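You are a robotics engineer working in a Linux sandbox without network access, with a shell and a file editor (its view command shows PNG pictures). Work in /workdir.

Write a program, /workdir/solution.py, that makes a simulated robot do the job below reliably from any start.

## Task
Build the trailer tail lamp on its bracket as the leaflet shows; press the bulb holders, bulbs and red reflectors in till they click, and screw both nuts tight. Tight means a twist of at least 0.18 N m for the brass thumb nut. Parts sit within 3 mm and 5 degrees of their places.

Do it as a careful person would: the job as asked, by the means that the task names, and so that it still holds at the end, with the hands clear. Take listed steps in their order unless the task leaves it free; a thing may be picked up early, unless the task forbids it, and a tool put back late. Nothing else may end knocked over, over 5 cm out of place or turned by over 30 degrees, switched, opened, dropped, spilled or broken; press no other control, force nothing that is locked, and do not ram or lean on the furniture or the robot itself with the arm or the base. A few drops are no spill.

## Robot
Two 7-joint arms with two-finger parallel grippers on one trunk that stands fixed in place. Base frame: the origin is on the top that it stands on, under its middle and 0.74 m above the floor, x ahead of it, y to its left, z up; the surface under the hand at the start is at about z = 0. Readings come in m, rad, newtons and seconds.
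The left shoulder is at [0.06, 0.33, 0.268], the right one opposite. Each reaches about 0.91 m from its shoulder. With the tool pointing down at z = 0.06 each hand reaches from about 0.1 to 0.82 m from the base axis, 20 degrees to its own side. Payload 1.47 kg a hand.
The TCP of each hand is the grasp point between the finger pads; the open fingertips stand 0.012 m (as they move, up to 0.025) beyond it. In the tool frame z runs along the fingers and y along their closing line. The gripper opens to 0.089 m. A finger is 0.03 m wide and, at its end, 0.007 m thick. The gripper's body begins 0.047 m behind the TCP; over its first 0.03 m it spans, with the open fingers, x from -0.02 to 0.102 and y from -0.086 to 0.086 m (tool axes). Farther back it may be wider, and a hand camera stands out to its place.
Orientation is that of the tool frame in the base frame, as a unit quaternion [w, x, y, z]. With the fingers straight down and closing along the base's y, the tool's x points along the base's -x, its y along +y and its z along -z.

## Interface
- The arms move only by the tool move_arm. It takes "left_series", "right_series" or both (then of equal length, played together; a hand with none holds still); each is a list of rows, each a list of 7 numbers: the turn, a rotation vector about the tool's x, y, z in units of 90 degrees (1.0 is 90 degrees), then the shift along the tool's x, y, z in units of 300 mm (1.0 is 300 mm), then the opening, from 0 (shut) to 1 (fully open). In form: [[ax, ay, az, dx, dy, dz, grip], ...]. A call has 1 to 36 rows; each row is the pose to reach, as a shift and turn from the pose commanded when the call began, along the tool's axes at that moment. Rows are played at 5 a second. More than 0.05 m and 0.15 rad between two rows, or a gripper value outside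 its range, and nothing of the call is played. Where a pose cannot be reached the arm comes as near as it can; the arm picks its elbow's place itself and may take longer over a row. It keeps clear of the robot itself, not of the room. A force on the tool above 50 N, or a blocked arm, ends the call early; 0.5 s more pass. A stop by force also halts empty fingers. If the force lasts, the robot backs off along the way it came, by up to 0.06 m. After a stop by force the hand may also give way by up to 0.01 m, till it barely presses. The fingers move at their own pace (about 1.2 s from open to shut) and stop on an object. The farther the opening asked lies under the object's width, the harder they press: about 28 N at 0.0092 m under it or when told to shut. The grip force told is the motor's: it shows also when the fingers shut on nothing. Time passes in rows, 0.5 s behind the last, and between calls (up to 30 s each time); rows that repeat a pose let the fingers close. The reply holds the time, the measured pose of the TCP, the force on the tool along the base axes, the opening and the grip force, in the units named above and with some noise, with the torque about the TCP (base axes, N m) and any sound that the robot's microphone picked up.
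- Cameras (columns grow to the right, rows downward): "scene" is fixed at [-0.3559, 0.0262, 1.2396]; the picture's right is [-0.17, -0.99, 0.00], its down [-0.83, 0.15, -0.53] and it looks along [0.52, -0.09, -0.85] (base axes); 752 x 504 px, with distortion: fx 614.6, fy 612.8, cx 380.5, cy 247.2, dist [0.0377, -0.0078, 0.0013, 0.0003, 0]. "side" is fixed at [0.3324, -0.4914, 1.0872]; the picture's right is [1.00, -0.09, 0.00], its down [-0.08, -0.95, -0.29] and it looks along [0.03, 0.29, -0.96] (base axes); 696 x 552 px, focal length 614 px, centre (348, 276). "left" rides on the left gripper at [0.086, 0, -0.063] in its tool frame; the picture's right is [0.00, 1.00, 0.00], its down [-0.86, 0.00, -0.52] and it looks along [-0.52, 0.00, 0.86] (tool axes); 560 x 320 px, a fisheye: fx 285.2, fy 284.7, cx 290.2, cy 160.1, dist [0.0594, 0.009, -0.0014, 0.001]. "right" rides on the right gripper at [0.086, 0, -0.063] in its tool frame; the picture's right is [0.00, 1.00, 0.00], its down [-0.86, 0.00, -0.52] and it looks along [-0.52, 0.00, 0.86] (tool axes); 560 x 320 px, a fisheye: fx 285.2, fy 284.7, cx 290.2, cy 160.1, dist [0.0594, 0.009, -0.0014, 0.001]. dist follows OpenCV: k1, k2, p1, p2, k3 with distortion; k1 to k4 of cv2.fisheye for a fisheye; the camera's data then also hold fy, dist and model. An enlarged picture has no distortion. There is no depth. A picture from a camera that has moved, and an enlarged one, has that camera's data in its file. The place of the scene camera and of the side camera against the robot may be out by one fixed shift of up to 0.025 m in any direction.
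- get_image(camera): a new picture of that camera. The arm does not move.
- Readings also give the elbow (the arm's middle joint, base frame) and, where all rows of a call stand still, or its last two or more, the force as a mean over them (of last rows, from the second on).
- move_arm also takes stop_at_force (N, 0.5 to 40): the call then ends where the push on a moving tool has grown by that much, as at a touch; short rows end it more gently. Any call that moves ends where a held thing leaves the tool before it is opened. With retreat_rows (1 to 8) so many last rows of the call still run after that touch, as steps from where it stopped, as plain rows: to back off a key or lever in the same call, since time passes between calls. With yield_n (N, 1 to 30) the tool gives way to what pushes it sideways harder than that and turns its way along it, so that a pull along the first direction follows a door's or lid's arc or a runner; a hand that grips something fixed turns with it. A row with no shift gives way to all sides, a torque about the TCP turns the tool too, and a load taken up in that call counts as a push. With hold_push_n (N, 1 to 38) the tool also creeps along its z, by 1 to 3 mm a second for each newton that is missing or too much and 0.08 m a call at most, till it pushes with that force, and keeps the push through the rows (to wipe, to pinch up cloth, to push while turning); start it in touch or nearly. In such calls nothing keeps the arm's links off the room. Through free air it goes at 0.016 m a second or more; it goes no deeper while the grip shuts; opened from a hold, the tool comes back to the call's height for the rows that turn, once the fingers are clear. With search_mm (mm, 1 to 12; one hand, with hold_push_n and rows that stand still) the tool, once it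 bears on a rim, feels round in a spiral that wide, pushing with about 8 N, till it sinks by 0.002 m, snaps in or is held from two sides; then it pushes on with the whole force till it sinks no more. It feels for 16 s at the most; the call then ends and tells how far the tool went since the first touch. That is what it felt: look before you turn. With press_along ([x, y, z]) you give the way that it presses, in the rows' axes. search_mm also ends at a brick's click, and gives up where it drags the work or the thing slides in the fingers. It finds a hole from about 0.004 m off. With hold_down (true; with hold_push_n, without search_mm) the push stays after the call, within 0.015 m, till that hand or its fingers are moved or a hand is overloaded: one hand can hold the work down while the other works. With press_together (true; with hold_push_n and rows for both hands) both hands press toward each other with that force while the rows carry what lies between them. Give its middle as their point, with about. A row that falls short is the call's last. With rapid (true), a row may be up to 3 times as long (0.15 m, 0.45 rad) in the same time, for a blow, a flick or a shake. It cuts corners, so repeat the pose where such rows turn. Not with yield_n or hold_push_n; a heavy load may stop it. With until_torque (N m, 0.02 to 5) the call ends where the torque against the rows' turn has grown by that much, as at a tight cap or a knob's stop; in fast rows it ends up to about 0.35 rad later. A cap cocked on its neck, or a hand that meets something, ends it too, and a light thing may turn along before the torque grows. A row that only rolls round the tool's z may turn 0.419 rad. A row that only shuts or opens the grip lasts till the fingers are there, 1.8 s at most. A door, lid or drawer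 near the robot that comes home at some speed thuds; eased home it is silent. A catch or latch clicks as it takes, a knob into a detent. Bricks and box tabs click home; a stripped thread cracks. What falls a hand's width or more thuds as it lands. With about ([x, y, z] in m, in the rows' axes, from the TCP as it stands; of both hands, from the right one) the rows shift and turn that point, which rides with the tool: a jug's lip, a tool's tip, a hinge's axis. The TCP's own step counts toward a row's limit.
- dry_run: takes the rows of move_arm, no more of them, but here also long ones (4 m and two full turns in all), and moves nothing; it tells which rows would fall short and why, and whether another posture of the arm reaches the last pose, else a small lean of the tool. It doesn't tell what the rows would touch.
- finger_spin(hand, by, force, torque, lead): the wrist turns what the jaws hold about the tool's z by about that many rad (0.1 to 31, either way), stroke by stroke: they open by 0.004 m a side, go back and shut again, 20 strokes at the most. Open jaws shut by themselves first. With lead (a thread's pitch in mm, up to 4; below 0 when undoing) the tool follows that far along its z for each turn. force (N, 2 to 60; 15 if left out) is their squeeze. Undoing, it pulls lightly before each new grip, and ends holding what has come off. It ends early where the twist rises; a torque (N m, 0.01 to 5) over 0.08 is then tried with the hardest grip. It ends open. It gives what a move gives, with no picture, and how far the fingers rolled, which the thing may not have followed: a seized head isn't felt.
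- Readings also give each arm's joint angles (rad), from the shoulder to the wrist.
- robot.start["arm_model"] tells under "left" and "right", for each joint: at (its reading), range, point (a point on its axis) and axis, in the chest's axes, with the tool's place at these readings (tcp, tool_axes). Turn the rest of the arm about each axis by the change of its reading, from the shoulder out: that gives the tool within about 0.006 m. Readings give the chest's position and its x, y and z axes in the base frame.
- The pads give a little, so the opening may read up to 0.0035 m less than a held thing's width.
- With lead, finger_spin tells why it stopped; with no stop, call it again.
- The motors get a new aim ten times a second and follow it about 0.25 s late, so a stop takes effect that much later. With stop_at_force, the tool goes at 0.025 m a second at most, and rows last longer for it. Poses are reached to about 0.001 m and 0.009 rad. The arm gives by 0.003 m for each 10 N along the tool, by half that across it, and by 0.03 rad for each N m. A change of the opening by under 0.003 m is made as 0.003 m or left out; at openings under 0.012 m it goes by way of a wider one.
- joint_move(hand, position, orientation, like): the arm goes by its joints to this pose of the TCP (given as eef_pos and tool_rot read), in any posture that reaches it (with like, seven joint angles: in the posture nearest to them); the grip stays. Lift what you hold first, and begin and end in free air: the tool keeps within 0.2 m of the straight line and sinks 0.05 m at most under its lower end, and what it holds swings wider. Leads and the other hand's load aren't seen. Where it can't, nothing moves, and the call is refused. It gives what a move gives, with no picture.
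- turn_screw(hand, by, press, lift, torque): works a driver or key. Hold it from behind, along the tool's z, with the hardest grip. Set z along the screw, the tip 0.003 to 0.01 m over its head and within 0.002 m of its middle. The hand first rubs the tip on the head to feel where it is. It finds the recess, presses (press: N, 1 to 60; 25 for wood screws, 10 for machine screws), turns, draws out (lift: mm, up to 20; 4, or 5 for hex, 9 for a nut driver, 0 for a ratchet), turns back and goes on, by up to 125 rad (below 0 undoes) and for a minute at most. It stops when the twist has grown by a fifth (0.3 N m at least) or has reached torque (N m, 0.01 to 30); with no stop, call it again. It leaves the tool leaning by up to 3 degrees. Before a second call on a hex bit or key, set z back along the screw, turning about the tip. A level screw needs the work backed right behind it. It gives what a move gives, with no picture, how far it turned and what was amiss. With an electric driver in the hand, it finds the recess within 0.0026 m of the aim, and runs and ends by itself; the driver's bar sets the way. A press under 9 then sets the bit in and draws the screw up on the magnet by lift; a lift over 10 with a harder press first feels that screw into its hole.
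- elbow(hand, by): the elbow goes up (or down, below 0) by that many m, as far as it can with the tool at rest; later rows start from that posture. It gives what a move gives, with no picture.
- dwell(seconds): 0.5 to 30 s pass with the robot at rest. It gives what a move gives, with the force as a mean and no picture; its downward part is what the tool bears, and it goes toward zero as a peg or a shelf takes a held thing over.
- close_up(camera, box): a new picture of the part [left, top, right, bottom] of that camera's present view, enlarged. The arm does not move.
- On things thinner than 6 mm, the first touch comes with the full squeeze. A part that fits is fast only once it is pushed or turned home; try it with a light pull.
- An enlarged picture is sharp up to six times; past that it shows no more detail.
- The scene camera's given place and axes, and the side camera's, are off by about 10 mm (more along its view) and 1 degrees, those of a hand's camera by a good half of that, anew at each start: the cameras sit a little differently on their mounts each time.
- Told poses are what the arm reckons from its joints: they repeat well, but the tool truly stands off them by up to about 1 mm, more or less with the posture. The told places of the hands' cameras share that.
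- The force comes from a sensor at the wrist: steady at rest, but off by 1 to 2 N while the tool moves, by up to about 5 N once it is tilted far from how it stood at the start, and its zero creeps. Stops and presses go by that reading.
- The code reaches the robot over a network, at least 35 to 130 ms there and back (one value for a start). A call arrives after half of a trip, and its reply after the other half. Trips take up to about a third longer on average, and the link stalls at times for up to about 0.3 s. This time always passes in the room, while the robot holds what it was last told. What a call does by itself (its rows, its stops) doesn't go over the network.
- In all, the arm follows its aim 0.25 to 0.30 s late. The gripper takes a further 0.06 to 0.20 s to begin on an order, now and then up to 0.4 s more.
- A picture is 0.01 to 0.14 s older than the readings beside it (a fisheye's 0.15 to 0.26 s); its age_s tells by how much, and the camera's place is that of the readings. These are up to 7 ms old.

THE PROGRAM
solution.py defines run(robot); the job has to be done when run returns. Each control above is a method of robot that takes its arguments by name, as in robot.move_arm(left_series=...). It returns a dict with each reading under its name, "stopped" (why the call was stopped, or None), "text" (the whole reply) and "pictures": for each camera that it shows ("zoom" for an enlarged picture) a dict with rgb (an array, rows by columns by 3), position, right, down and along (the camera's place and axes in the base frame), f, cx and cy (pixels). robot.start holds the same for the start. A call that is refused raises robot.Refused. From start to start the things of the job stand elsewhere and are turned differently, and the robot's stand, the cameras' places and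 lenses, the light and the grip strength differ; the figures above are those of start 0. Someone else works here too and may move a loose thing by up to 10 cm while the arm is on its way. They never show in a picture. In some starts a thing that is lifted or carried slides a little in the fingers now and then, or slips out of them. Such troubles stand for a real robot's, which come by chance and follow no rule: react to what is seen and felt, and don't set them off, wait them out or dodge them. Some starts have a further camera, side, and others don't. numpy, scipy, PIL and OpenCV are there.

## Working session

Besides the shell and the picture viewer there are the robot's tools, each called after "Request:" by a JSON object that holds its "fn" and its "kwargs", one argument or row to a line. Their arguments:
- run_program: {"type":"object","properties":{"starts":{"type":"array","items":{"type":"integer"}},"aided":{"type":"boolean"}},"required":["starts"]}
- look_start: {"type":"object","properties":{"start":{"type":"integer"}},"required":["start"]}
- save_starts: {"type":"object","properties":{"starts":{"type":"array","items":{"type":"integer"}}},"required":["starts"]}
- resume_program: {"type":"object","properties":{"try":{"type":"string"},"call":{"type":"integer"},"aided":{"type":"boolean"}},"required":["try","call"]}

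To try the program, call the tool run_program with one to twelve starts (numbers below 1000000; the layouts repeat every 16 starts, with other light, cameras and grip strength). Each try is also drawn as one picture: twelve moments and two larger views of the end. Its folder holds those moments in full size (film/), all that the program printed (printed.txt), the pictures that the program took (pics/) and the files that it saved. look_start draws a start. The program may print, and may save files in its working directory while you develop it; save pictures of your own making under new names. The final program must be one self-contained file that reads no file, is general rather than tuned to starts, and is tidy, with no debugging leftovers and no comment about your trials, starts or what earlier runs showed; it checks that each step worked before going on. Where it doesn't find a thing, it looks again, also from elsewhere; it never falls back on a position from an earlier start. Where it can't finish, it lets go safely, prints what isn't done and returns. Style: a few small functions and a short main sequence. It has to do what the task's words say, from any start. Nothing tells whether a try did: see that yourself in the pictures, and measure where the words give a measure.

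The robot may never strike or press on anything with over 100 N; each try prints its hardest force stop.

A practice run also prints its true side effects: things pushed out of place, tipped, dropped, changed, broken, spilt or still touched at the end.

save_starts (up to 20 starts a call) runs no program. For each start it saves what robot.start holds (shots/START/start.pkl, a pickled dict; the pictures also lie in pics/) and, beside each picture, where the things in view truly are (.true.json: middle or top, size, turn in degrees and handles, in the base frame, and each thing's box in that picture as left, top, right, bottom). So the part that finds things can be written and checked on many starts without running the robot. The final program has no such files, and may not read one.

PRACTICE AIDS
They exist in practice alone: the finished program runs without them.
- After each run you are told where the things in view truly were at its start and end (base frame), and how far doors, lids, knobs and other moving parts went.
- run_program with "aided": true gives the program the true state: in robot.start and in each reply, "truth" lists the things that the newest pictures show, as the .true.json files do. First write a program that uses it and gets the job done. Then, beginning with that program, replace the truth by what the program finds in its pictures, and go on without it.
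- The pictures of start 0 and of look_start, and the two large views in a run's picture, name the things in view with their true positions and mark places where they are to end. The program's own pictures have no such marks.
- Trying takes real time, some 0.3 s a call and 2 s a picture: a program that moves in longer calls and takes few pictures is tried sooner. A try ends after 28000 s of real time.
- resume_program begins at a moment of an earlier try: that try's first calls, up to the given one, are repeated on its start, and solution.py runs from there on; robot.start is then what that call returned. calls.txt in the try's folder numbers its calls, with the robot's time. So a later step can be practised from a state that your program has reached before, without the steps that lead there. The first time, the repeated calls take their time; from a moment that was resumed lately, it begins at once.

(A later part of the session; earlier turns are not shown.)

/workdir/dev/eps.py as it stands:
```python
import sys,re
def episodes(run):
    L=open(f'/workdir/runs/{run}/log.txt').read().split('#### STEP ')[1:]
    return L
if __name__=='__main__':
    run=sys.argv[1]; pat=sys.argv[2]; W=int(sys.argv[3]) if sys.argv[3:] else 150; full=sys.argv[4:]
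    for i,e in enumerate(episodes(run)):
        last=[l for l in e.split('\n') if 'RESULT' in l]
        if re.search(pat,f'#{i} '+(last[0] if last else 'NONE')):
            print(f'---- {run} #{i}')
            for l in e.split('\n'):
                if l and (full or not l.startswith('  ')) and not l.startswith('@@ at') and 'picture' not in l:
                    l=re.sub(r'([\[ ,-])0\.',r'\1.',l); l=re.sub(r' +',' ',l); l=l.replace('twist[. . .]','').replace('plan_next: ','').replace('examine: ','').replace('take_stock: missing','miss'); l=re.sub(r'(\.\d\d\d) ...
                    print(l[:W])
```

Request:
{"fn": "run_program", "kwargs": {
  "starts": [113,118,115,124,116,121,112,114,117,119,123,125]
}}

```text
start 113: the program ran to its end; ended at 2947 s after 1330 calls; force stops 0; side effects: tl eye0 is still touched; picture: runs/033_start113/film.png
truly, at the start (base frame, m): blue lamp gasket middle [0.202, -0.024, 0.014], turned 4.0 degrees; black lamp cover middle [0.22, -0.475, 0.017], turned 0.0 degrees; chrome reflector cup middle [0.328, -0.393, 0.013], turned 112.0 degrees; orange lamp lens middle [0.197, -0.566, 0.019], turned -3.0 degrees; chrome reflector cup middle [0.058, -0.668, 0.013], turned -103.0 degrees; red lamp lens middle [-0.039, -0.39, 0.019], turned 48.0 degrees; chrome reflector cup middle [0.401, -0.653, 0.013], turned -56.0 degrees; white lamp lens middle [0.234, -0.692, 0.019], turned -89.0 degrees; nylon washer middle [0.094, 0.118, 0.02], turned -94.0 degrees; nylon washer middle [0.091, 0.068, 0.02], turned -94.0 degrees; orange bulb holder middle [-0.044, -0.188, 0.014], turned 79.0 degrees; orange lamp bulb middle [0.215, 0.114, 0.01], turned -80.0 degrees; red bulb holder middle [0.363, 0.118, 0.014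], turned -74.0 degrees; red lamp bulb middle [0.153, -0.155, 0.013], turned -139.0 degrees; white bulb holder middle [0.327, -0.182, 0.014], turned 162.0 degrees; white lamp bulb middle [-0.077, 0.066, 0.009], turned 175.0 degrees
truly, at the end (base frame, m): blue lamp gasket middle [0.22, -0.249, 0.016], turned -90.0 degrees; black lamp cover middle [0.22, -0.251, 0.035], turned 90.0 degrees; chrome reflector cup middle [0.22, -0.188, 0.031], turned -45.0 degrees; orange lamp lens middle [0.22, -0.188, 0.057], turned -116.0 degrees; chrome reflector cup middle [0.221, -0.312, 0.031], turned 144.0 degrees; red lamp lens middle [0.221, -0.25, 0.057], turned -42.0 degrees; chrome reflector cup middle [0.22, -0.25, 0.031], turned 132.0 degrees; white lamp lens middle [0.221, -0.313, 0.057], turned 136.0 degrees; nylon washer middle [0.22, -0.37, 0.053], turned 8.0 degrees; nylon washer middle [0.221, -0.13, 0.053], turned -86.0 degrees; orange bulb holder middle [0.22, -0.188, 0.018], turned -48.0 degrees; orange lamp bulb middle [0.22, -0.188, 0.042], turned -163.0 degrees; red bulb holder middle [0.22, -0.25, 0.018], turned 150.0 degrees; red lamp bulb middle [0.22, -0.25, 0.042], turned -40.0 degrees; white bulb holder middle [0.22, -0.312, 0.018], turned -18.0 degrees; white lamp bulb middle [0.22, -0.312, 0.042], turned 156.0 degrees
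the right arm finds no way; trying again
the right arm cannot get there; trying again
the right arm cannot get there; trying again
the right arm cannot get there; trying again
the right arm cannot get there; trying again
the right arm cannot get there; trying again
the right arm cannot get there; trying again
the right arm finds no way; trying again
the right arm cannot get there; trying again
the right arm finds no way; trying again
the right arm cannot get there; trying again
the right arm finds no way; trying again
the right arm cannot get there; trying again
the right arm finds no way; trying again
the right arm finds no way; trying again
Stopped: the reflector cannot be set down. Not fitted: reflector.

start 118: the program ran to its end; ended at 2065 s after 948 calls; force stops 0; side effects: tl eye1 is still touched; picture: runs/033_start118/film.png
truly, at the start (base frame, m): blue lamp gasket middle [0.238, -0.023, 0.014], turned 1.0 degrees; black lamp cover middle [0.117, -0.449, 0.017], turned 2.0 degrees; chrome reflector cup middle [0.299, -0.198, 0.013], turned -103.0 degrees; orange lamp lens middle [0.31, -0.399, 0.019], turned 67.0 degrees; chrome reflector cup middle [0.067, -0.667, 0.013], turned 67.0 degrees; red lamp lens middle [-0.013, -0.228, 0.019], turned -156.0 degrees; chrome reflector cup middle [0.302, -0.649, 0.013], turned 15.0 degrees; white lamp lens middle [0.082, -0.576, 0.019], turned -90.0 degrees; nylon washer middle [0.111, 0.105, 0.02], turned -94.0 degrees; nylon washer middle [0.108, 0.056, 0.02], turned -94.0 degrees; orange bulb holder middle [0.233, 0.082, 0.014], turned 115.0 degrees; orange lamp bulb middle [0.098, -0.109, 0.01], turned 113.0 degrees; red bulb holder middle [0.4, 0.142, 0.014], turned 7.0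 degrees; red lamp bulb middle [-0.015, -0.131, 0.009], turned 157.0 degrees; white bulb holder middle [0.054, -0.111, 0.014], turned -13.0 degrees; white lamp bulb middle [0.16, -0.267, 0.013], turned 27.0 degrees
truly, at the end (base frame, m): blue lamp gasket middle [0.22, -0.249, 0.016], turned 89.0 degrees; black lamp cover middle [0.22, -0.251, 0.035], turned -90.0 degrees; chrome reflector cup middle [0.22, -0.188, 0.031], turned -117.0 degrees; orange lamp lens middle [0.22, -0.188, 0.057], turned -58.0 degrees; chrome reflector cup middle [0.22, -0.312, 0.031], turned -50.0 degrees; red lamp lens middle [0.22, -0.25, 0.057], turned 45.0 degrees; chrome reflector cup middle [0.22, -0.25, 0.031], turned -140.0 degrees; white lamp lens middle [0.22, -0.312, 0.057], turned -100.0 degrees; nylon washer middle [0.22, -0.37, 0.053], turned 20.0 degrees; orange bulb holder middle [0.22, -0.188, 0.019], turned 94.0 degrees; orange lamp bulb middle [0.221, -0.187, 0.042], turned -157.0 degrees; red bulb holder middle [0.22, -0.25, 0.018], turned -136.0 degrees; red lamp bulb middle [0.22, -0.25, 0.042], turned -64.0 degrees; white bulb holder middle [0.22, -0.312, 0.018], turned -160.0 degrees; white lamp bulb middle [0.22, -0.312, 0.042], turned -36.0 degrees; brass thumb nut middle [0.22, -0.13, 0.064], turned 162.0 degrees
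the right arm cannot get there; trying again
the right arm finds no way; trying again
Stopped: the reflector cannot be set down. Not fitted: reflector.

start 115: the program ran to its end; ended at 1553 s after 769 calls; force stops 0; side effects: none; picture: runs/033_start115/film.png
truly, at the start (base frame, m): blue lamp gasket middle [0.582, 0.318, 0.014], turned -45.0 degrees; black lamp cover middle [0.21, 0.079, 0.017], turned -46.0 degrees; chrome reflector cup middle [-0.001, 0.177, 0.013], turned 22.0 degrees; orange lamp lens middle [0.205, 0.277, 0.019], turned 161.0 degrees; chrome reflector cup middle [0.463, 0.039, 0.013], turned -133.0 degrees; red lamp lens middle [0.162, -0.023, 0.019], turned 134.0 degrees; chrome reflector cup middle [0.318, -0.289, 0.013], turned -135.0 degrees; white lamp lens middle [0.105, -0.191, 0.019], turned 100.0 degrees; nylon washer middle [0.573, 0.502, 0.02], turned -135.0 degrees; nylon washer middle [0.537, 0.467, 0.02], turned -135.0 degrees; orange bulb holder middle [0.845, 0.335, 0.014], turned 18.0 degrees; orange lamp bulb middle [0.361, 0.453, 0.01], turned -36.0 degrees; red bulb holder middle [0.314, 0.234, 0.014], turned -40.0 degrees; red lamp bulb middle [0.876, 0.15, 0.009], turned -65.0 degrees; white bulb holder middle [0.482, 0.491, 0.014], turned 152.0 degrees; white lamp bulb middle [0.71, 0.373, 0.009], turned -167.0 degrees
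truly, at the end (base frame, m): blue lamp gasket middle [0.403, 0.162, 0.016], turned -135.0 degrees; black lamp cover middle [0.403, 0.163, 0.035], turned 45.0 degrees; chrome reflector cup middle [0.403, 0.163, 0.031], turned -114.0 degrees; orange lamp lens middle [0.446, 0.207, 0.057], turned -42.0 degrees; chrome reflector cup middle [0.447, 0.207, 0.031], turned -118.0 degrees; red lamp lens middle [0.403, 0.163, 0.057], turned 175.0 degrees; chrome reflector cup middle [0.359, 0.119, 0.031], turned -106.0 degrees; white lamp lens middle [0.358, 0.119, 0.057], turned 18.0 degrees; nylon washer middle [0.318, 0.078, 0.053], turned 165.0 degrees; nylon washer middle [0.489, 0.247, 0.053], turned -165.0 degrees; orange bulb holder middle [0.446, 0.207, 0.018], turned -151.0 degrees; orange lamp bulb middle [0.445, 0.207, 0.042], turned -138.0 degrees; red bulb holder middle [0.403, 0.163, 0.018], turned -48.0 degrees; red lamp bulb middle [0.403, 0.163, 0.042], turned -148.0 degrees; white bulb holder middle [0.359, 0.119, 0.018], turned 92.0 degrees; white lamp bulb middle [0.359, 0.119, 0.042], turned 84.0 degrees
the fingers did not close on the orange holder; trying again
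The lamp is built.

start 124: the program ran to its end; ended at 1555 s after 757 calls; force stops 0; side effects: none; picture: runs/033_start124/film.png
truly, at the start (base frame, m): blue lamp gasket middle [0.562, 0.322, 0.014], turned -45.0 degrees; black lamp cover middle [0.27, -0.015, 0.017], turned -45.0 degrees; chrome reflector cup middle [-0.066, 0.115, 0.013], turned 120.0 degrees; orange lamp lens middle [-0.014, -0.143, 0.019], turned -97.0 degrees; chrome reflector cup middle [0.16, -0.016, 0.013], turned 40.0 degrees; red lamp lens middle [0.372, -0.202, 0.019], turned -40.0 degrees; chrome reflector cup middle [0.191, 0.262, 0.013], turned 5.0 degrees; white lamp lens middle [0.263, -0.124, 0.019], turned 7.0 degrees; nylon washer middle [0.604, 0.488, 0.02], turned -136.0 degrees; nylon washer middle [0.567, 0.454, 0.02], turned -136.0 degrees; orange bulb holder middle [0.675, 0.387, 0.014], turned 6.0 degrees; orange lamp bulb middle [0.234, 0.312, 0.009], turned -142.0 degrees; red bulb holder middle [0.545, 0.525, 0.014], turned 172.0 degrees; red lamp bulb middle [0.403, 0.362, 0.009], turned 57.0 degrees; white bulb holder middle [0.391, 0.575, 0.014], turned -74.0 degrees; white lamp bulb middle [0.491, 0.297, 0.013], turned -65.0 degrees
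truly, at the end (base frame, m): blue lamp gasket middle [0.402, 0.162, 0.016], turned -135.0 degrees; black lamp cover middle [0.403, 0.163, 0.035], turned 45.0 degrees; chrome reflector cup middle [0.359, 0.119, 0.031], turned 143.0 degrees; orange lamp lens middle [0.447, 0.207, 0.057], turned 8.0 degrees; chrome reflector cup middle [0.404, 0.163, 0.031], turned 85.0 degrees; red lamp lens middle [0.404, 0.163, 0.057], turned -11.0 degrees; chrome reflector cup middle [0.447, 0.207, 0.031], turned 169.0 degrees; white lamp lens middle [0.36, 0.119, 0.057], turned 37.0 degrees; nylon washer middle [0.318, 0.077, 0.053], turned 164.0 degrees; nylon washer middle [0.488, 0.247, 0.053], turned -159.0 degrees; orange bulb holder middle [0.447, 0.206, 0.018], turned -16.0 degrees; orange lamp bulb middle [0.447, 0.206, 0.042], turned 0.0 degrees; red bulb holder middle [0.403, 0.163, 0.018], turned 126.0 degrees; red lamp bulb middle [0.403, 0.163, 0.042], turned -105.0 degrees; white bulb holder middle [0.359, 0.119, 0.018], turned -150.0 degrees; white lamp bulb middle [0.359, 0.119, 0.042], turned 52.0 degrees
The lamp is built.

start 116: the program ran to its end; ended at 1490 s after 744 calls; force stops 0; side effects: none; picture: runs/033_start116/film.png
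truly, at the start (base frame, m): blue lamp gasket middle [0.362, 0.428, 0.014], turned 2.0 degrees; black lamp cover middle [0.473, -0.127, 0.017], turned -92.0 degrees; chrome reflector cup middle [0.102, -0.241, 0.013], turned 105.0 degrees; orange lamp lens middle [0.224, -0.049, 0.019], turned -153.0 degrees; chrome reflector cup middle [0.192, -0.16, 0.013], turned -156.0 degrees; red lamp lens middle [0.189, 0.051, 0.019], turned -163.0 degrees; chrome reflector cup middle [0.479, 0.213, 0.013], turned -67.0 degrees; white lamp lens middle [0.36, -0.186, 0.019], turned 15.0 degrees; nylon washer middle [0.25, 0.56, 0.02], turned -90.0 degrees; nylon washer middle [0.25, 0.51, 0.02], turned -90.0 degrees; orange bulb holder middle [0.238, 0.325, 0.014], turned 149.0 degrees; orange lamp bulb middle [0.383, 0.637, 0.01], turned 99.0 degrees; red bulb holder middle [0.503, 0.675, 0.014], turned 163.0 degrees; red lamp bulb middle [0.448, 0.562, 0.009], turned -4.0 degrees; white bulb holder middle [0.353, 0.59, 0.014], turned -16.0 degrees; white lamp bulb middle [0.142, 0.501, 0.009], turned 152.0 degrees
truly, at the end (base frame, m): blue lamp gasket middle [0.37, 0.201, 0.016], turned -90.0 degrees; black lamp cover middle [0.37, 0.2, 0.035], turned -90.0 degrees; chrome reflector cup middle [0.37, 0.138, 0.031], turned 0.0 degrees; orange lamp lens middle [0.37, 0.262, 0.057], turned -100.0 degrees; chrome reflector cup middle [0.371, 0.199, 0.031], turned -104.0 degrees; red lamp lens middle [0.371, 0.2, 0.057], turned -118.0 degrees; chrome reflector cup middle [0.37, 0.262, 0.031], turned -67.0 degrees; white lamp lens middle [0.37, 0.137, 0.057], turned 46.0 degrees; nylon washer middle [0.37, 0.08, 0.053], turned 179.0 degrees; nylon washer middle [0.371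, 0.32, 0.053], turned -128.0 degrees; orange bulb holder middle [0.37, 0.262, 0.018], turned 7.0 degrees; orange lamp bulb middle [0.37, 0.262, 0.042], turned 87.0 degrees; red bulb holder middle [0.37, 0.2, 0.018], turned 103.0 degrees; red lamp bulb middle [0.37, 0.2, 0.042], turned 38.0 degrees; white bulb holder middle [0.37, 0.138, 0.018], turned -91.0 degrees; white lamp bulb middle [0.37, 0.138, 0.042], turned 165.0 degrees
The lamp is built.

start 121: the program ran to its end; ended at 1589 s after 739 calls; force stops 0; side effects: none; picture: runs/033_start121/film.png
truly, at the start (base frame, m): blue lamp gasket middle [0.32, 0.175, 0.014], turned 0.0 degrees; black lamp cover middle [0.137, -0.058, 0.017], turned 107.0 degrees; chrome reflector cup middle [0.314, -0.286, 0.013], turned -91.0 degrees; orange lamp lens middle [0.151, -0.416, 0.019], turned 113.0 degrees; chrome reflector cup middle [0.173, -0.289, 0.013], turned -92.0 degrees; red lamp lens middle [0.415, -0.168, 0.019], turned -171.0 degrees; chrome reflector cup middle [0.417, -0.291, 0.013], turned 180.0 degrees; white lamp lens middle [0.448, -0.427, 0.019], turned 82.0 degrees; nylon washer middle [0.24, 0.345, 0.02], turned -74.0 degrees; nylon washer middle [0.253, 0.296, 0.02], turned -74.0 degrees; orange bulb holder middle [0.443, 0.233, 0.014], turned 175.0 degrees; orange lamp bulb middle [0.173, 0.409, 0.01], turned -136.0 degrees; red bulb holder middle [0.508, 0.352, 0.014], turned 37.0 degrees; red lamp bulb middle [0.323, 0.44, 0.009], turned 11.0 degrees; white bulb holder middle [0.406, 0.1, 0.014], turned -8.0 degrees; white lamp bulb middle [0.428, 0.021, 0.009], turned 95.0 degrees
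truly, at the end (base frame, m): blue lamp gasket middle [0.321, -0.049, 0.016], turned -90.0 degrees; black lamp cover middle [0.32, -0.051, 0.035], turned 90.0 degrees; chrome reflector cup middle [0.32, 0.011, 0.031], turned -77.0 degrees; orange lamp lens middle [0.319, 0.011, 0.057], turned -114.0 degrees; chrome reflector cup middle [0.32, -0.112, 0.031], turned -151.0 degrees; red lamp lens middle [0.32, -0.051, 0.057], turned -148.0 degrees; chrome reflector cup middle [0.32, -0.05, 0.031], turned -171.0 degrees; white lamp lens middle [0.32, -0.112, 0.057], turned 135.0 degrees; nylon washer middle [0.32, -0.17, 0.053], turned -3.0 degrees; nylon washer middle [0.321, 0.07, 0.053], turned 1.0 degrees; orange bulb holder middle [0.32, 0.012, 0.018], turned 175.0 degrees; orange lamp bulb middle [0.32, 0.012, 0.042], turned -103.0 degrees; red bulb holder middle [0.32, -0.05, 0.018], turned -24.0 degrees; red lamp bulb middle [0.32, -0.05, 0.042], turned -146.0 degrees; white bulb holder middle [0.32, -0.112, 0.018], turned -31.0 degrees; white lamp bulb middle [0.32, -0.112, 0.042], turned -105.0 degrees
The lamp is built.

start 112: the program ran to its end; ended at 1837 s after 863 calls; force stops 0; side effects: none; picture: runs/033_start112/film.png
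truly, at the start (base frame, m): blue lamp gasket middle [0.244, -0.003, 0.014], turned 45.0 degrees; black lamp cover middle [0.494, -0.444, 0.017], turned 46.0 degrees; chrome reflector cup middle [0.558, -0.513, 0.013], turned 77.0 degrees; orange lamp lens middle [0.296, -0.3, 0.019], turned -13.0 degrees; chrome reflector cup middle [0.709, -0.322, 0.013], turned 171.0 degrees; red lamp lens middle [0.617, -0.46, 0.019], turned 41.0 degrees; chrome reflector cup middle [0.58, -0.246, 0.013], turned 93.0 degrees; white lamp lens middle [0.718, -0.504, 0.019], turned -156.0 degrees; nylon washer middle [0.14, 0.082, 0.02], turned -41.0 degrees; nylon washer middle [0.178, 0.049, 0.02], turned -41.0 degrees; orange bulb holder middle [0.061, -0.223, 0.014], turned 153.0 degrees; orange lamp bulb middle [0.178, -0.163, 0.009], turned -148.0 degrees; red bulb holder middle [0.448, -0.063, 0.014], turned -76.0 degrees; red lamp bulb middle [0.207, -0.327, 0.009], turned -140.0 degrees; white bulb holder middle [-0.03, 0.078, 0.014], turned -9.0 degrees; white lamp bulb middle [0.255, -0.208, 0.01], turned 18.0 degrees
truly, at the end (base frame, m): blue lamp gasket middle [0.403, -0.162, 0.016], turned -45.0 degrees; black lamp cover middle [0.402, -0.162, 0.035], turned 135.0 degrees; chrome reflector cup middle [0.447, -0.206, 0.031], turned 115.0 degrees; orange lamp lens middle [0.359, -0.119, 0.057], turned 2.0 degrees; chrome reflector cup middle [0.403, -0.163, 0.031], turned -167.0 degrees; red lamp lens middle [0.403, -0.163, 0.057], turned 80.0 degrees; chrome reflector cup middle [0.359, -0.119, 0.031], turned 115.0 degrees; white lamp lens middle [0.447, -0.206, 0.057], turned -126.0 degrees; nylon washer middle [0.488, -0.248, 0.053], turned -107.0 degrees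; nylon washer middle [0.319, -0.078, 0.053], turned -71.0 degrees; orange bulb holder middle [0.359, -0.119, 0.018], turned 176.0 degrees; orange lamp bulb middle [0.359, -0.119, 0.042], turned 83.0 degrees; red bulb holder middle [0.403, -0.163, 0.018], turned -84.0 degrees; red lamp bulb middle [0.403, -0.163, 0.042], turned 89.0 degrees; white bulb holder middle [0.447, -0.206, 0.018], turned -100.0 degrees; white lamp bulb middle [0.447, -0.206, 0.042], turned -45.0 degrees
The lamp is built.

start 114: the program ran to its end; ended at 1531 s after 736 calls; force stops 0; side effects: none; picture: runs/033_start114/film.png
truly, at the start (base frame, m): blue lamp gasket middle [0.549, 0.324, 0.014], turned -46.0 degrees; black lamp cover middle [0.298, -0.05, 0.017], turned -47.0 degrees; chrome reflector cup middle [0.025, 0.104, 0.013], turned 105.0 degrees; orange lamp lens middle [0.083, -0.062, 0.019], turned -91.0 degrees; chrome reflector cup middle [0.422, 0.009, 0.013], turned 21.0 degrees; red lamp lens middle [0.094, -0.185, 0.019], turned 21.0 degrees; chrome reflector cup middle [0.196, 0.296, 0.013], turned 158.0 degrees; white lamp lens middle [0.247, -0.122, 0.019], turned 146.0 degrees; nylon washer middle [0.625, 0.487, 0.02], turned -154.0 degrees; nylon washer middle [0.58, 0.465, 0.02], turned -154.0 degrees; orange bulb holder middle [0.839, 0.206, 0.014], turned -43.0 degrees; orange lamp bulb middle [0.556, 0.567, 0.009], turned 36.0 degrees; red bulb holder middle [0.555, 0.153, 0.014], turned 112.0 degrees; red lamp bulb middle [0.527, 0.076, 0.009], turned -176.0 degrees; white bulb holder middle [0.693, 0.397, 0.014], turned -172.0 degrees; white lamp bulb middle [0.744, 0.427, 0.009], turned -123.0 degrees
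truly, at the end (base frame, m): blue lamp gasket middle [0.403, 0.163, 0.016], turned -135.0 degrees; black lamp cover middle [0.403, 0.162, 0.035], turned 45.0 degrees; orange lamp lens middle [0.447, 0.207, 0.057], turned -46.0 degrees; chrome reflector cup middle [0.446, 0.207, 0.031], turned 43.0 degrees; red lamp lens middle [0.403, 0.163, 0.057], turned -55.0 degrees; chrome reflector cup middle [0.403, 0.162, 0.031], turned -7.0 degrees; white lamp lens middle [0.36, 0.119, 0.057], turned 176.0 degrees; nylon washer middle [0.318, 0.078, 0.053], turned 146.0 degrees; nylon washer middle [0.487, 0.247, 0.053], turned -178.0 degrees; orange bulb holder middle [0.447, 0.206, 0.018], turned 174.0 degrees; orange lamp bulb middle [0.447, 0.207, 0.042], turned 119.0 degrees; red bulb holder middle [0.403, 0.163, 0.018], turned 104.0 degrees; red lamp bulb middle [0.403, 0.163, 0.042], turned 45.0 degrees; white bulb holder middle [0.359, 0.119, 0.018], turned 149.0 degrees; white lamp bulb middle [0.359, 0.119, 0.042], turned -83.0 degrees; brass thumb nut middle [0.318, 0.078, 0.064], turned 97.0 degrees
the fingers did not close on the orange bulb; trying again
The lamp is built.

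start 117: the program ran to its end; ended at 1612 s after 762 calls; force stops 0; side effects: none; picture: runs/033_start117/film.png
truly, at the start (base frame, m): blue lamp gasket middle [0.397, 0.174, 0.014], turned 0.0 degrees; black lamp cover middle [0.338, -0.354, 0.017], turned 84.0 degrees; chrome reflector cup middle [0.54, -0.507, 0.013], turned 83.0 degrees; orange lamp lens middle [0.137, -0.41, 0.019], turned -32.0 degrees; chrome reflector cup middle [0.546, -0.382, 0.013], turned -123.0 degrees; red lamp lens middle [0.478, -0.014, 0.019], turned -165.0 degrees; chrome reflector cup middle [0.218, -0.271, 0.013], turned 155.0 degrees; white lamp lens middle [0.267, -0.548, 0.019], turned -112.0 degrees; nylon washer middle [0.251, 0.302, 0.02], turned -89.0 degrees; nylon washer middle [0.252, 0.252, 0.02], turned -89.0 degrees; orange bulb holder middle [0.201, 0.126, 0.014], turned -89.0 degrees; orange lamp bulb middle [0.377, 0.26, 0.009], turned 70.0 degrees; red bulb holder middle [0.175, -0.02, 0.014], turned 68.0 degrees; red lamp bulb middle [0.157, 0.334, 0.009], turned 37.0 degrees; white bulb holder middle [0.206, 0.056, 0.014], turned -166.0 degrees; white lamp bulb middle [0.24, -0.117, 0.009], turned -89.0 degrees
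truly, at the end (base frame, m): blue lamp gasket middle [0.37, -0.051, 0.016], turned -90.0 degrees; black lamp cover middle [0.37, -0.049, 0.035], turned 90.0 degrees; chrome reflector cup middle [0.37, -0.111, 0.031], turned 136.0 degrees; orange lamp lens middle [0.37, 0.012, 0.057], turned 118.0 degrees; chrome reflector cup middle [0.37, -0.05, 0.031], turned -78.0 degrees; red lamp lens middle [0.37, -0.05, 0.057], turned -158.0 degrees; chrome reflector cup middle [0.37, 0.012, 0.031], turned -54.0 degrees; white lamp lens middle [0.37, -0.111, 0.057], turned -29.0 degrees; nylon washer middle [0.37, -0.17, 0.053], turned -25.0 degrees; nylon washer middle [0.37, 0.07, 0.053], turned -109.0 degrees; orange bulb holder middle [0.37, 0.012, 0.018], turned -112.0 degrees; orange lamp bulb middle [0.37, 0.012, 0.042], turned -44.0 degrees; red bulb holder middle [0.37, -0.05, 0.018], turned 38.0 degrees; red lamp bulb middle [0.37, -0.05, 0.042], turned -136.0 degrees; white bulb holder middle [0.37, -0.112, 0.019], turned 157.0 degrees; white lamp bulb middle [0.369, -0.111, 0.042], turned 126.0 degrees
The lamp is built.

start 119: the program ran to its end; ended at 1670 s after 827 calls; force stops 0; side effects: none; picture: runs/033_start119/film.png
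truly, at the start (base frame, m): blue lamp gasket middle [0.572, 0.305, 0.014], turned -40.0 degrees; black lamp cover middle [0.231, -0.024, 0.017], turned -45.0 degrees; chrome reflector cup middle [0.329, 0.322, 0.013], turned -55.0 degrees; orange lamp lens middle [0.095, 0.161, 0.019], turned -123.0 degrees; chrome reflector cup middle [0.194, 0.25, 0.013], turned 20.0 degrees; red lamp lens middle [0.107, -0.018, 0.019], turned -103.0 degrees; chrome reflector cup middle [0.303, -0.211, 0.013], turned -131.0 degrees; white lamp lens middle [0.169, -0.077, 0.019], turned -113.0 degrees; nylon washer middle [0.588, 0.481, 0.02], turned -131.0 degrees; nylon washer middle [0.555, 0.443, 0.02], turned -131.0 degrees; orange bulb holder middle [0.753, 0.329, 0.014], turned 123.0 degrees; orange lamp bulb middle [0.222, 0.345, 0.009], turned -67.0 degrees; red bulb holder middle [0.693, 0.298, 0.014], turned 52.0 degrees; red lamp bulb middle [0.739, 0.553, 0.009], turned 35.0 degrees; white bulb holder middle [0.491, 0.596, 0.014], turned 55.0 degrees; white lamp bulb middle [0.57, 0.149, 0.009], turned 66.0 degrees
truly, at the end (base frame, m): blue lamp gasket middle [0.404, 0.163, 0.016], turned -135.0 degrees; black lamp cover middle [0.404, 0.163, 0.035], turned 45.0 degrees; chrome reflector cup middle [0.447, 0.207, 0.031], turned -70.0 degrees; orange lamp lens middle [0.447, 0.208, 0.057], turned 51.0 degrees; chrome reflector cup middle [0.404, 0.163, 0.031], turned 9.0 degrees; red lamp lens middle [0.404, 0.164, 0.057], turned -105.0 degrees; chrome reflector cup middle [0.359, 0.119, 0.031], turned -101.0 degrees; white lamp lens middle [0.359, 0.119, 0.057], turned -75.0 degrees; nylon washer middle [0.318, 0.078, 0.053], turned 167.0 degrees; nylon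 washer middle [0.487, 0.247, 0.053], turned -154.0 degrees; orange bulb holder middle [0.447, 0.206, 0.018], turned 107.0 degrees; orange lamp bulb middle [0.447, 0.206, 0.042], turned -124.0 degrees; red bulb holder middle [0.403, 0.163, 0.018], turned 31.0 degrees; red lamp bulb middle [0.403, 0.163, 0.042], turned 40.0 degrees; white bulb holder middle [0.359, 0.119, 0.018], turned -13.0 degrees; white lamp bulb middle [0.359, 0.119, 0.042], turned 13.0 degrees
the nut slipped out of the fingers; trying again
The lamp is built.

start 123: the program ran to its end; ended at 1721 s after 844 calls; force stops 0; side effects: none; picture: runs/033_start123/film.png
truly, at the start (base frame, m): blue lamp gasket middle [0.315, 0.184, 0.014], turned -1.0 degrees; black lamp cover middle [0.436, -0.229, 0.017], turned -97.0 degrees; chrome reflector cup middle [0.104, -0.094, 0.013], turned 136.0 degrees; orange lamp lens middle [0.133, -0.252, 0.019], turned 85.0 degrees; chrome reflector cup middle [0.322, -0.385, 0.013], turned -166.0 degrees; red lamp lens middle [0.217, -0.328, 0.019], turned -152.0 degrees; chrome reflector cup middle [0.367, -0.492, 0.013], turned -156.0 degrees; white lamp lens middle [0.134, -0.49, 0.019], turned -115.0 degrees; nylon washer middle [0.176, 0.329, 0.02], turned -101.0 degrees; nylon washer middle [0.166, 0.28, 0.02], turned -101.0 degrees; orange bulb holder middle [0.532, 0.232, 0.014], turned -110.0 degrees; orange lamp bulb middle [0.456, 0.082, 0.009], turned -169.0 degrees; red bulb holder middle [0.28, 0.308, 0.014], turned -165.0 degrees; red lamp bulb middle [0.313, 0.13, 0.01], turned 161.0 degrees; white bulb holder middle [0.438, -0.003, 0.014], turned 180.0 degrees; white lamp bulb middle [0.325, 0.373, 0.009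], turned 161.0 degrees
truly, at the end (base frame, m): blue lamp gasket middle [0.321, -0.05, 0.016], turned -90.0 degrees; black lamp cover middle [0.32, -0.05, 0.035], turned -90.0 degrees; chrome reflector cup middle [0.32, 0.013, 0.031], turned 166.0 degrees; orange lamp lens middle [0.32, 0.013, 0.057], turned 26.0 degrees; chrome reflector cup middle [0.32, -0.05, 0.031], turned -1.0 degrees; red lamp lens middle [0.32, -0.05, 0.057], turned 126.0 degrees; chrome reflector cup middle [0.32, -0.112, 0.031], turned -88.0 degrees; white lamp lens middle [0.32, -0.111, 0.057], turned 124.0 degrees; nylon washer middle [0.32, -0.169, 0.053], turned -16.0 degrees; nylon washer middle [0.32, 0.07, 0.053], turned 45.0 degrees; orange bulb holder middle [0.32, 0.012, 0.018], turned -148.0 degrees; orange lamp bulb middle [0.32, 0.012, 0.042], turned 132.0 degrees; red bulb holder middle [0.32, -0.05, 0.018], turned 173.0 degrees; red lamp bulb middle [0.32, -0.05, 0.042], turned 20.0 degrees; white bulb holder middle [0.32, -0.112, 0.018], turned -180.0 degrees; white lamp bulb middle [0.32, -0.112, 0.042], turned -15.0 degrees
the fingers met something beside the red bulb; trying again
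the fingers met something beside the red bulb; trying again
the fingers met something beside the red bulb; trying again
The lamp is built.

start 125: the program ran to its end; ended at 1393 s after 759 calls; force stops 0; side effects: none; picture: runs/033_start125/film.png
truly, at the start (base frame, m): blue lamp gasket middle [0.287, 0.433, 0.014], turned 1.0 degrees; black lamp cover middle [0.477, 0.127, 0.017], turned 85.0 degrees; chrome reflector cup middle [0.63, -0.143, 0.013], turned 127.0 degrees; orange lamp lens middle [0.491, -0.267, 0.019], turned -143.0 degrees; chrome reflector cup middle [0.466, -0.13, 0.013], turned 150.0 degrees; red lamp lens middle [0.184, 0.123, 0.019], turned 163.0 degrees; chrome reflector cup middle [0.226, -0.33, 0.013], turned 84.0 degrees; white lamp lens middle [0.106, -0.063, 0.019], turned 67.0 degrees; nylon washer middle [0.331, 0.594, 0.02], turned -104.0 degrees; nylon washer middle [0.32, 0.546, 0.02], turned -104.0 degrees; orange bulb holder middle [0.451, 0.657, 0.014], turned -55.0 degrees; orange lamp bulb middle [0.509, 0.599, 0.009], turned 69.0 degrees; red bulb holder middle [0.209, 0.209, 0.014], turned 153.0 degrees; red lamp bulb middle [0.304, 0.288, 0.013], turned 51.0 degrees; white bulb holder middle [0.606, 0.52, 0.014], turned -142.0 degrees; white lamp bulb middle [0.252, 0.34, 0.009], turned -118.0 degrees
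truly, at the end (base frame, m): blue lamp gasket middle [0.37, 0.199, 0.016], turned -90.0 degrees; black lamp cover middle [0.37, 0.2, 0.035], turned 90.0 degrees; chrome reflector cup middle [0.371, 0.2, 0.031], turned 172.0 degrees; orange lamp lens middle [0.371, 0.263, 0.057], turned -90.0 degrees; chrome reflector cup middle [0.37, 0.262, 0.031], turned -173.0 degrees; red lamp lens middle [0.37, 0.2, 0.057], turned 147.0 degrees; chrome reflector cup middle [0.37, 0.138, 0.031], turned -100.0 degrees; white lamp lens middle [0.37, 0.138, 0.057], turned 118.0 degrees; nylon washer middle [0.37, 0.081, 0.053], turned 167.0 degrees; nylon washer middle [0.371, 0.32, 0.053], turned -165.0 degrees; orange bulb holder middle [0.37, 0.262, 0.018], turned -107.0 degrees; orange lamp bulb middle [0.369, 0.262, 0.042], turned 172.0 degrees; red bulb holder middle [0.37, 0.2, 0.018], turned 135.0 degrees; red lamp bulb middle [0.37, 0.2, 0.042], turned 37.0 degrees; white bulb holder middle [0.37, 0.138, 0.018], turned 165.0 degrees; white lamp bulb middle [0.37, 0.138, 0.042], turned 44.0 degrees
Stopped: the nut could not be fitted. Not fitted: nut, reflector, reflector.
```

```bash
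cd /workdir/dev; python3 eps.py 033_start118 "#19" 190 full | head -60
```

```text
---- 033_start118 #19
19 reflector at call 861 clock 1883
== reflector FIT right cost3.5 slants .39 .39 open0.058  from [.267 .158 .002] to [ .154 -.369 .008 ]
 [862] 1914s move_ r p[.328,-.476,.692] F[.6,.1,.8] w0.057 
 [863] 1917s joint l p[.516,.117,.418] F[-.4,.9,-.4] w0.015 
 [864] 1919s joint l p[.326,.475,.691] F[.0,1.7,-.9] w0.015 
 [865] 1921s joint r p[.445,-.041,.553] F[.2,.1,.4] w0.057 
 [866] 1922s joint r p[.268,.183,.096] F[.3,.3,.5] w0.057 
v0868 reflector .71 -> [.266 .157 .000] yaw-1.571 tilt0.000
 [869] 1925s move_ r p[.266,.174,.075] F[.4,.0,.9] w0.057 
 [870] 1926s move_ r p[.266,.174,.075] F[.2,.0,.5] w0.057 
 [871] 1926s move_ r p[.266,.174,.075] F[.5,.0,.7] w0.057 
 [872] 1929s move_ r {'stop_at_force': 5} p[.267,.154,.028] F[.4,.3,.5] w0.057 
 [873] 1930s move_ r p[.266,.154,.03] F[.6,.0,.5] w0.057 
 [874] 1931s move_ r p[.267,.154,.029] F[.3,.2,.7] w0.057 
 [875] 1933s move_ r p[.266,.154,.029] F[.3,.0,.5] w0.04 
 [876] 1935s move_ r p[.266,.155,.09] F[.5,.0,.0] w0.04 
 [877] 1939s joint r p[.387,.233,.29] F[.1,.3,.3] w0.04 
 [878] joint_move REFUSED it found no way there; nothing moved {'position': [.232, .17, .325], 'like': [1.455, -.191, -.394, 2.226, -2.112, -.142, 1.734]}
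 [879] 1940s joint r p[.324,.233,.342] F[-.3,.8,.2] w0.04 
 [880] 1942s joint r p[.232,.170,.325] F[-.3,.8,.3] w0.04 
 [881] 1945s joint r p[.348,-.302,.123] F[.1,.4,.4] w0.04 
 [882] 1946s joint r p[.183,-.383,.137] F[.2,.6,.2] w0.04 
 [883] 1947s joint r p[.164,-.373,.091] F[.3,.4,.3] w0.04 
check_load: v0885 shift [-. .2 . ] turn [ . .001 -. ] edges .12
lamp_in: shift [-.937 -.195 .155] yaw -.001 tilt .002
 [886] 1950s move_ r p[.156,-.370,.067] F[.2,.5,.0] w0.04 right hand out of reach,approached as far as the arm can: row 3 (row 3: the arm would meet the robot's body; short by .009 m and .0 
the right arm cannot get there; trying again
 [887] 1951s move_ l p[.327,.476,.692] F[.2,1.7,-1.0] w0.015 
 [888] 1952s move_ r p[.165,-.374,.092] F[.5,.2,.1] w0.04 
 [889] 1964s joint r p[.225,-.379,.135] F[.3,.4,.1] w0.04 
 [890] 1965s joint r p[.345,-.142,.091] F[-.1,.0,.1] w0.04 
 [891] 1966s joint r p[.299,.150,.197] F[-.1,.3,-.1] w0.04 
 [892] joint_move REFUSED it found no way there; nothing moved {'position': [.415, .26, .182], 'like': [1.212, .482, -.135, 1.77, -1.237, .458, 1.089]}
 [893] joint_move REFUSED it found no way there; nothing moved {'position': [.371, .247, .209], 'like': [1.403, .368, -.467, 1.906, -1.637, -.029, 1.684]}
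 [894] 1968s joint r p[.335,.208,.206] F[-.1,.7,.3] w0.04 
 [895] 1969s joint r p[.370,.246,.209] F[.1,.4,.0] w0.04 
 [896] 1971s joint r p[.398,.263,.202] F[.3,.6,.2] w0.04 
 [897] 1972s joint r p[.415,.260,.182] F[.2,.4,.3] w0.04 
 [898] 1973s joint r p[.413,.241,.151] F[.5,.4,-.1] w0.04 
 [899] 1974s joint r p[.388,.213,.117] F[.4,.4,.3] w0.04 
 [900] 1975s joint r p[.336,.183,.092] F[.4,.0,.0] w0.04 
 [901] 1976s joint r p[.267,.155,.092] F[.6,.1,-.1] w0.04 
check_load: v0903 shift [-. .6 . ] turn [-. -.001 . ] edges .34
 [904] 1979s move_ r p[.266,.156,.052] F[.4,.3,.4] w0.04 
 [905] 1983s move_ r {'stop_at_force': 2.5} p[.267,.156,.029] F[.4,-.2,1.0] w0.04 stopped in row 19 (right hand): FORCE
 [906] 1984s move_ r p[.266,.155,.029] F[.5,.2,.6] w0.048 
 [907] 1986s move_ r p[.267,.155,.092] F[.4,.2,.3] w0.048 
== reflector FIT right cost3.7 slants .39 .39 open0.058  from [.267 .158 .002] to [ .154 -.369 .008 ]
 [908] 2016s move_ r p[.267,.155,.091] F[.6,.1,.2] w0.057 
 [909] 2018s joint r p[.284,.141,.096] F[.2,.2,.0] w0.057 
v0911 reflector .72 -> [.265 .159 .000] yaw2.356 tilt0.000
v0911 reflector .69 -> [.265 .159 .000] yaw-.000 tilt0.000
v0911 reflector .34 -> [.257 .164 .014] yaw3.142 tilt3.142
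v0911 reflector .38 -> [.267 .157 .019] yaw2.392 tilt1.721
 [912] 2021s move_ r p[.277,.147,.076] F[.3,.7,.1] w0.057 
 [913] 2021s move_ r p[.276,.147,.075] F[.3,.5,.3] w0.057 
 [914] 2022s move_ r p[.277,.147,.076] F[.1,.5,.4] w0.057 
 [915] 2025s move_ r {'stop_at_force': 5} p[.263,.161,.03] F[.3,.3,.1] w0.057 
 [916] 2026s move_ r p[.264,.161,.030] F[.4,.4,.6] w0.039 
```

```bash
cd /workdir/dev && python3 eps.py 033_start125 "#17" 150 | head -30; python3 eps.py 033_start123 "#8 " 170 full | grep -B3 -A1 "met some" | head -30
```

```text
---- 033_start125 #17
17 nut at call 620 clock 1228
== nut FIT left cost0.2 slants .00 .00 open0.044  from [.617 .645 .000] to [.370 .079 .066 ]
miss nut | hunches 
miss | hunches 
== nut FIT left cost0.2 slants .00 .00 open0.044  from [.616 .645 .001] to [.370 .079 .066 ]
miss nut | hunches 
miss | hunches 
== nut FIT left cost0.2 slants .00 .00 open0.044  from [.616 .645 .001] to [.370 .079 .066 ]
miss nut | hunches 
miss | hunches 
== nut FIT left cost0.2 slants .00 .00 open0.044  from [.616 .645 .001] to [.370 .079 .066 ]
miss nut | hunches 
miss | hunches 
== nut FIT left cost0.2 slants .00 .00 open0.044  from [.616 .645 .001] to [.370 .079 .066 ]
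miss nut | hunches 
miss | hunches 
== nut FIT left cost0.2 slants .00 .00 open0.044  from [.616 .645 .002] to [.370 .079 .066 ]
miss nut | hunches 
miss | hunches 
== nut FIT left cost0.2 slants .00 .00 open0.044  from [.616 .645 .001] to [.370 .079 .066 ]
miss nut | hunches 
miss | hunches 
== nut FIT left cost0.2 slants .00 .00 open0.044  from [.616 .645 .002] to [.370 .079 .066 ]
miss nut | hunches 
miss | hunches 
== nut FIT left cost0.2 slants .00 .00 open0.044  from [.616 .645 .001] to [.370 .079 .066 ]
miss nut | hunches 
miss | hunches 
== nut FIT left cost0.2 slants .00 .00 open0.044  from [.616 .645 .001] to [.370 .079 .066 ]
 [338] 597s move_ r p[.334,.104,.077] F[-.2,-.2,-.3] w0.036 
 [339] 598s move_ r p[.336,.104,.077] F[-.5,-.3,-.2] w0.036 
 [340] 601s move_ r {'stop_at_force': 5} p[.321,.120,.035] F[-.3,.0,.1] w0.036 stopped in row 10 (right hand): FORCE
the fingers met something beside the red bulb; trying again
 [341] 602s move_ l p[.329,.476,.692] F[.4,-.4,-.2] w0.06 
--
 [351] 621s move_ r p[.326,.106,.079] F[-.6,.3,.0] w0.044 
 [352] 622s move_ r p[.326,.106,.079] F[-.6,.3,-.3] w0.044 
 [353] 625s move_ r {'stop_at_force': 5} p[.317,.122,.038] F[-1.8,-.6,1.0] w0.044 stopped in row 10 (right hand): FORCE
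the fingers met something beside the red bulb; trying again
 [354] 626s move_ l p[.329,.476,.692] F[.4,-.4,-.1] w0.06 
--
 [373] 665s move_ r p[.351,.109,.076] F[-.6,-.5,-.2] w0.036 
 [374] 666s move_ r p[.352,.110,.076] F[-.6,-.5,-.4] w0.036 
 [375] 668s move_ r {'stop_at_force': 5} p[.346,.128,.034] F[-.5,.1,-.6] w0.036 stopped in row 10 (right hand): FORCE
the fingers met something beside the red bulb; trying again
 [376] 669s move_ l p[.329,.476,.692] F[.5,-.2,.0] w0.06 
```

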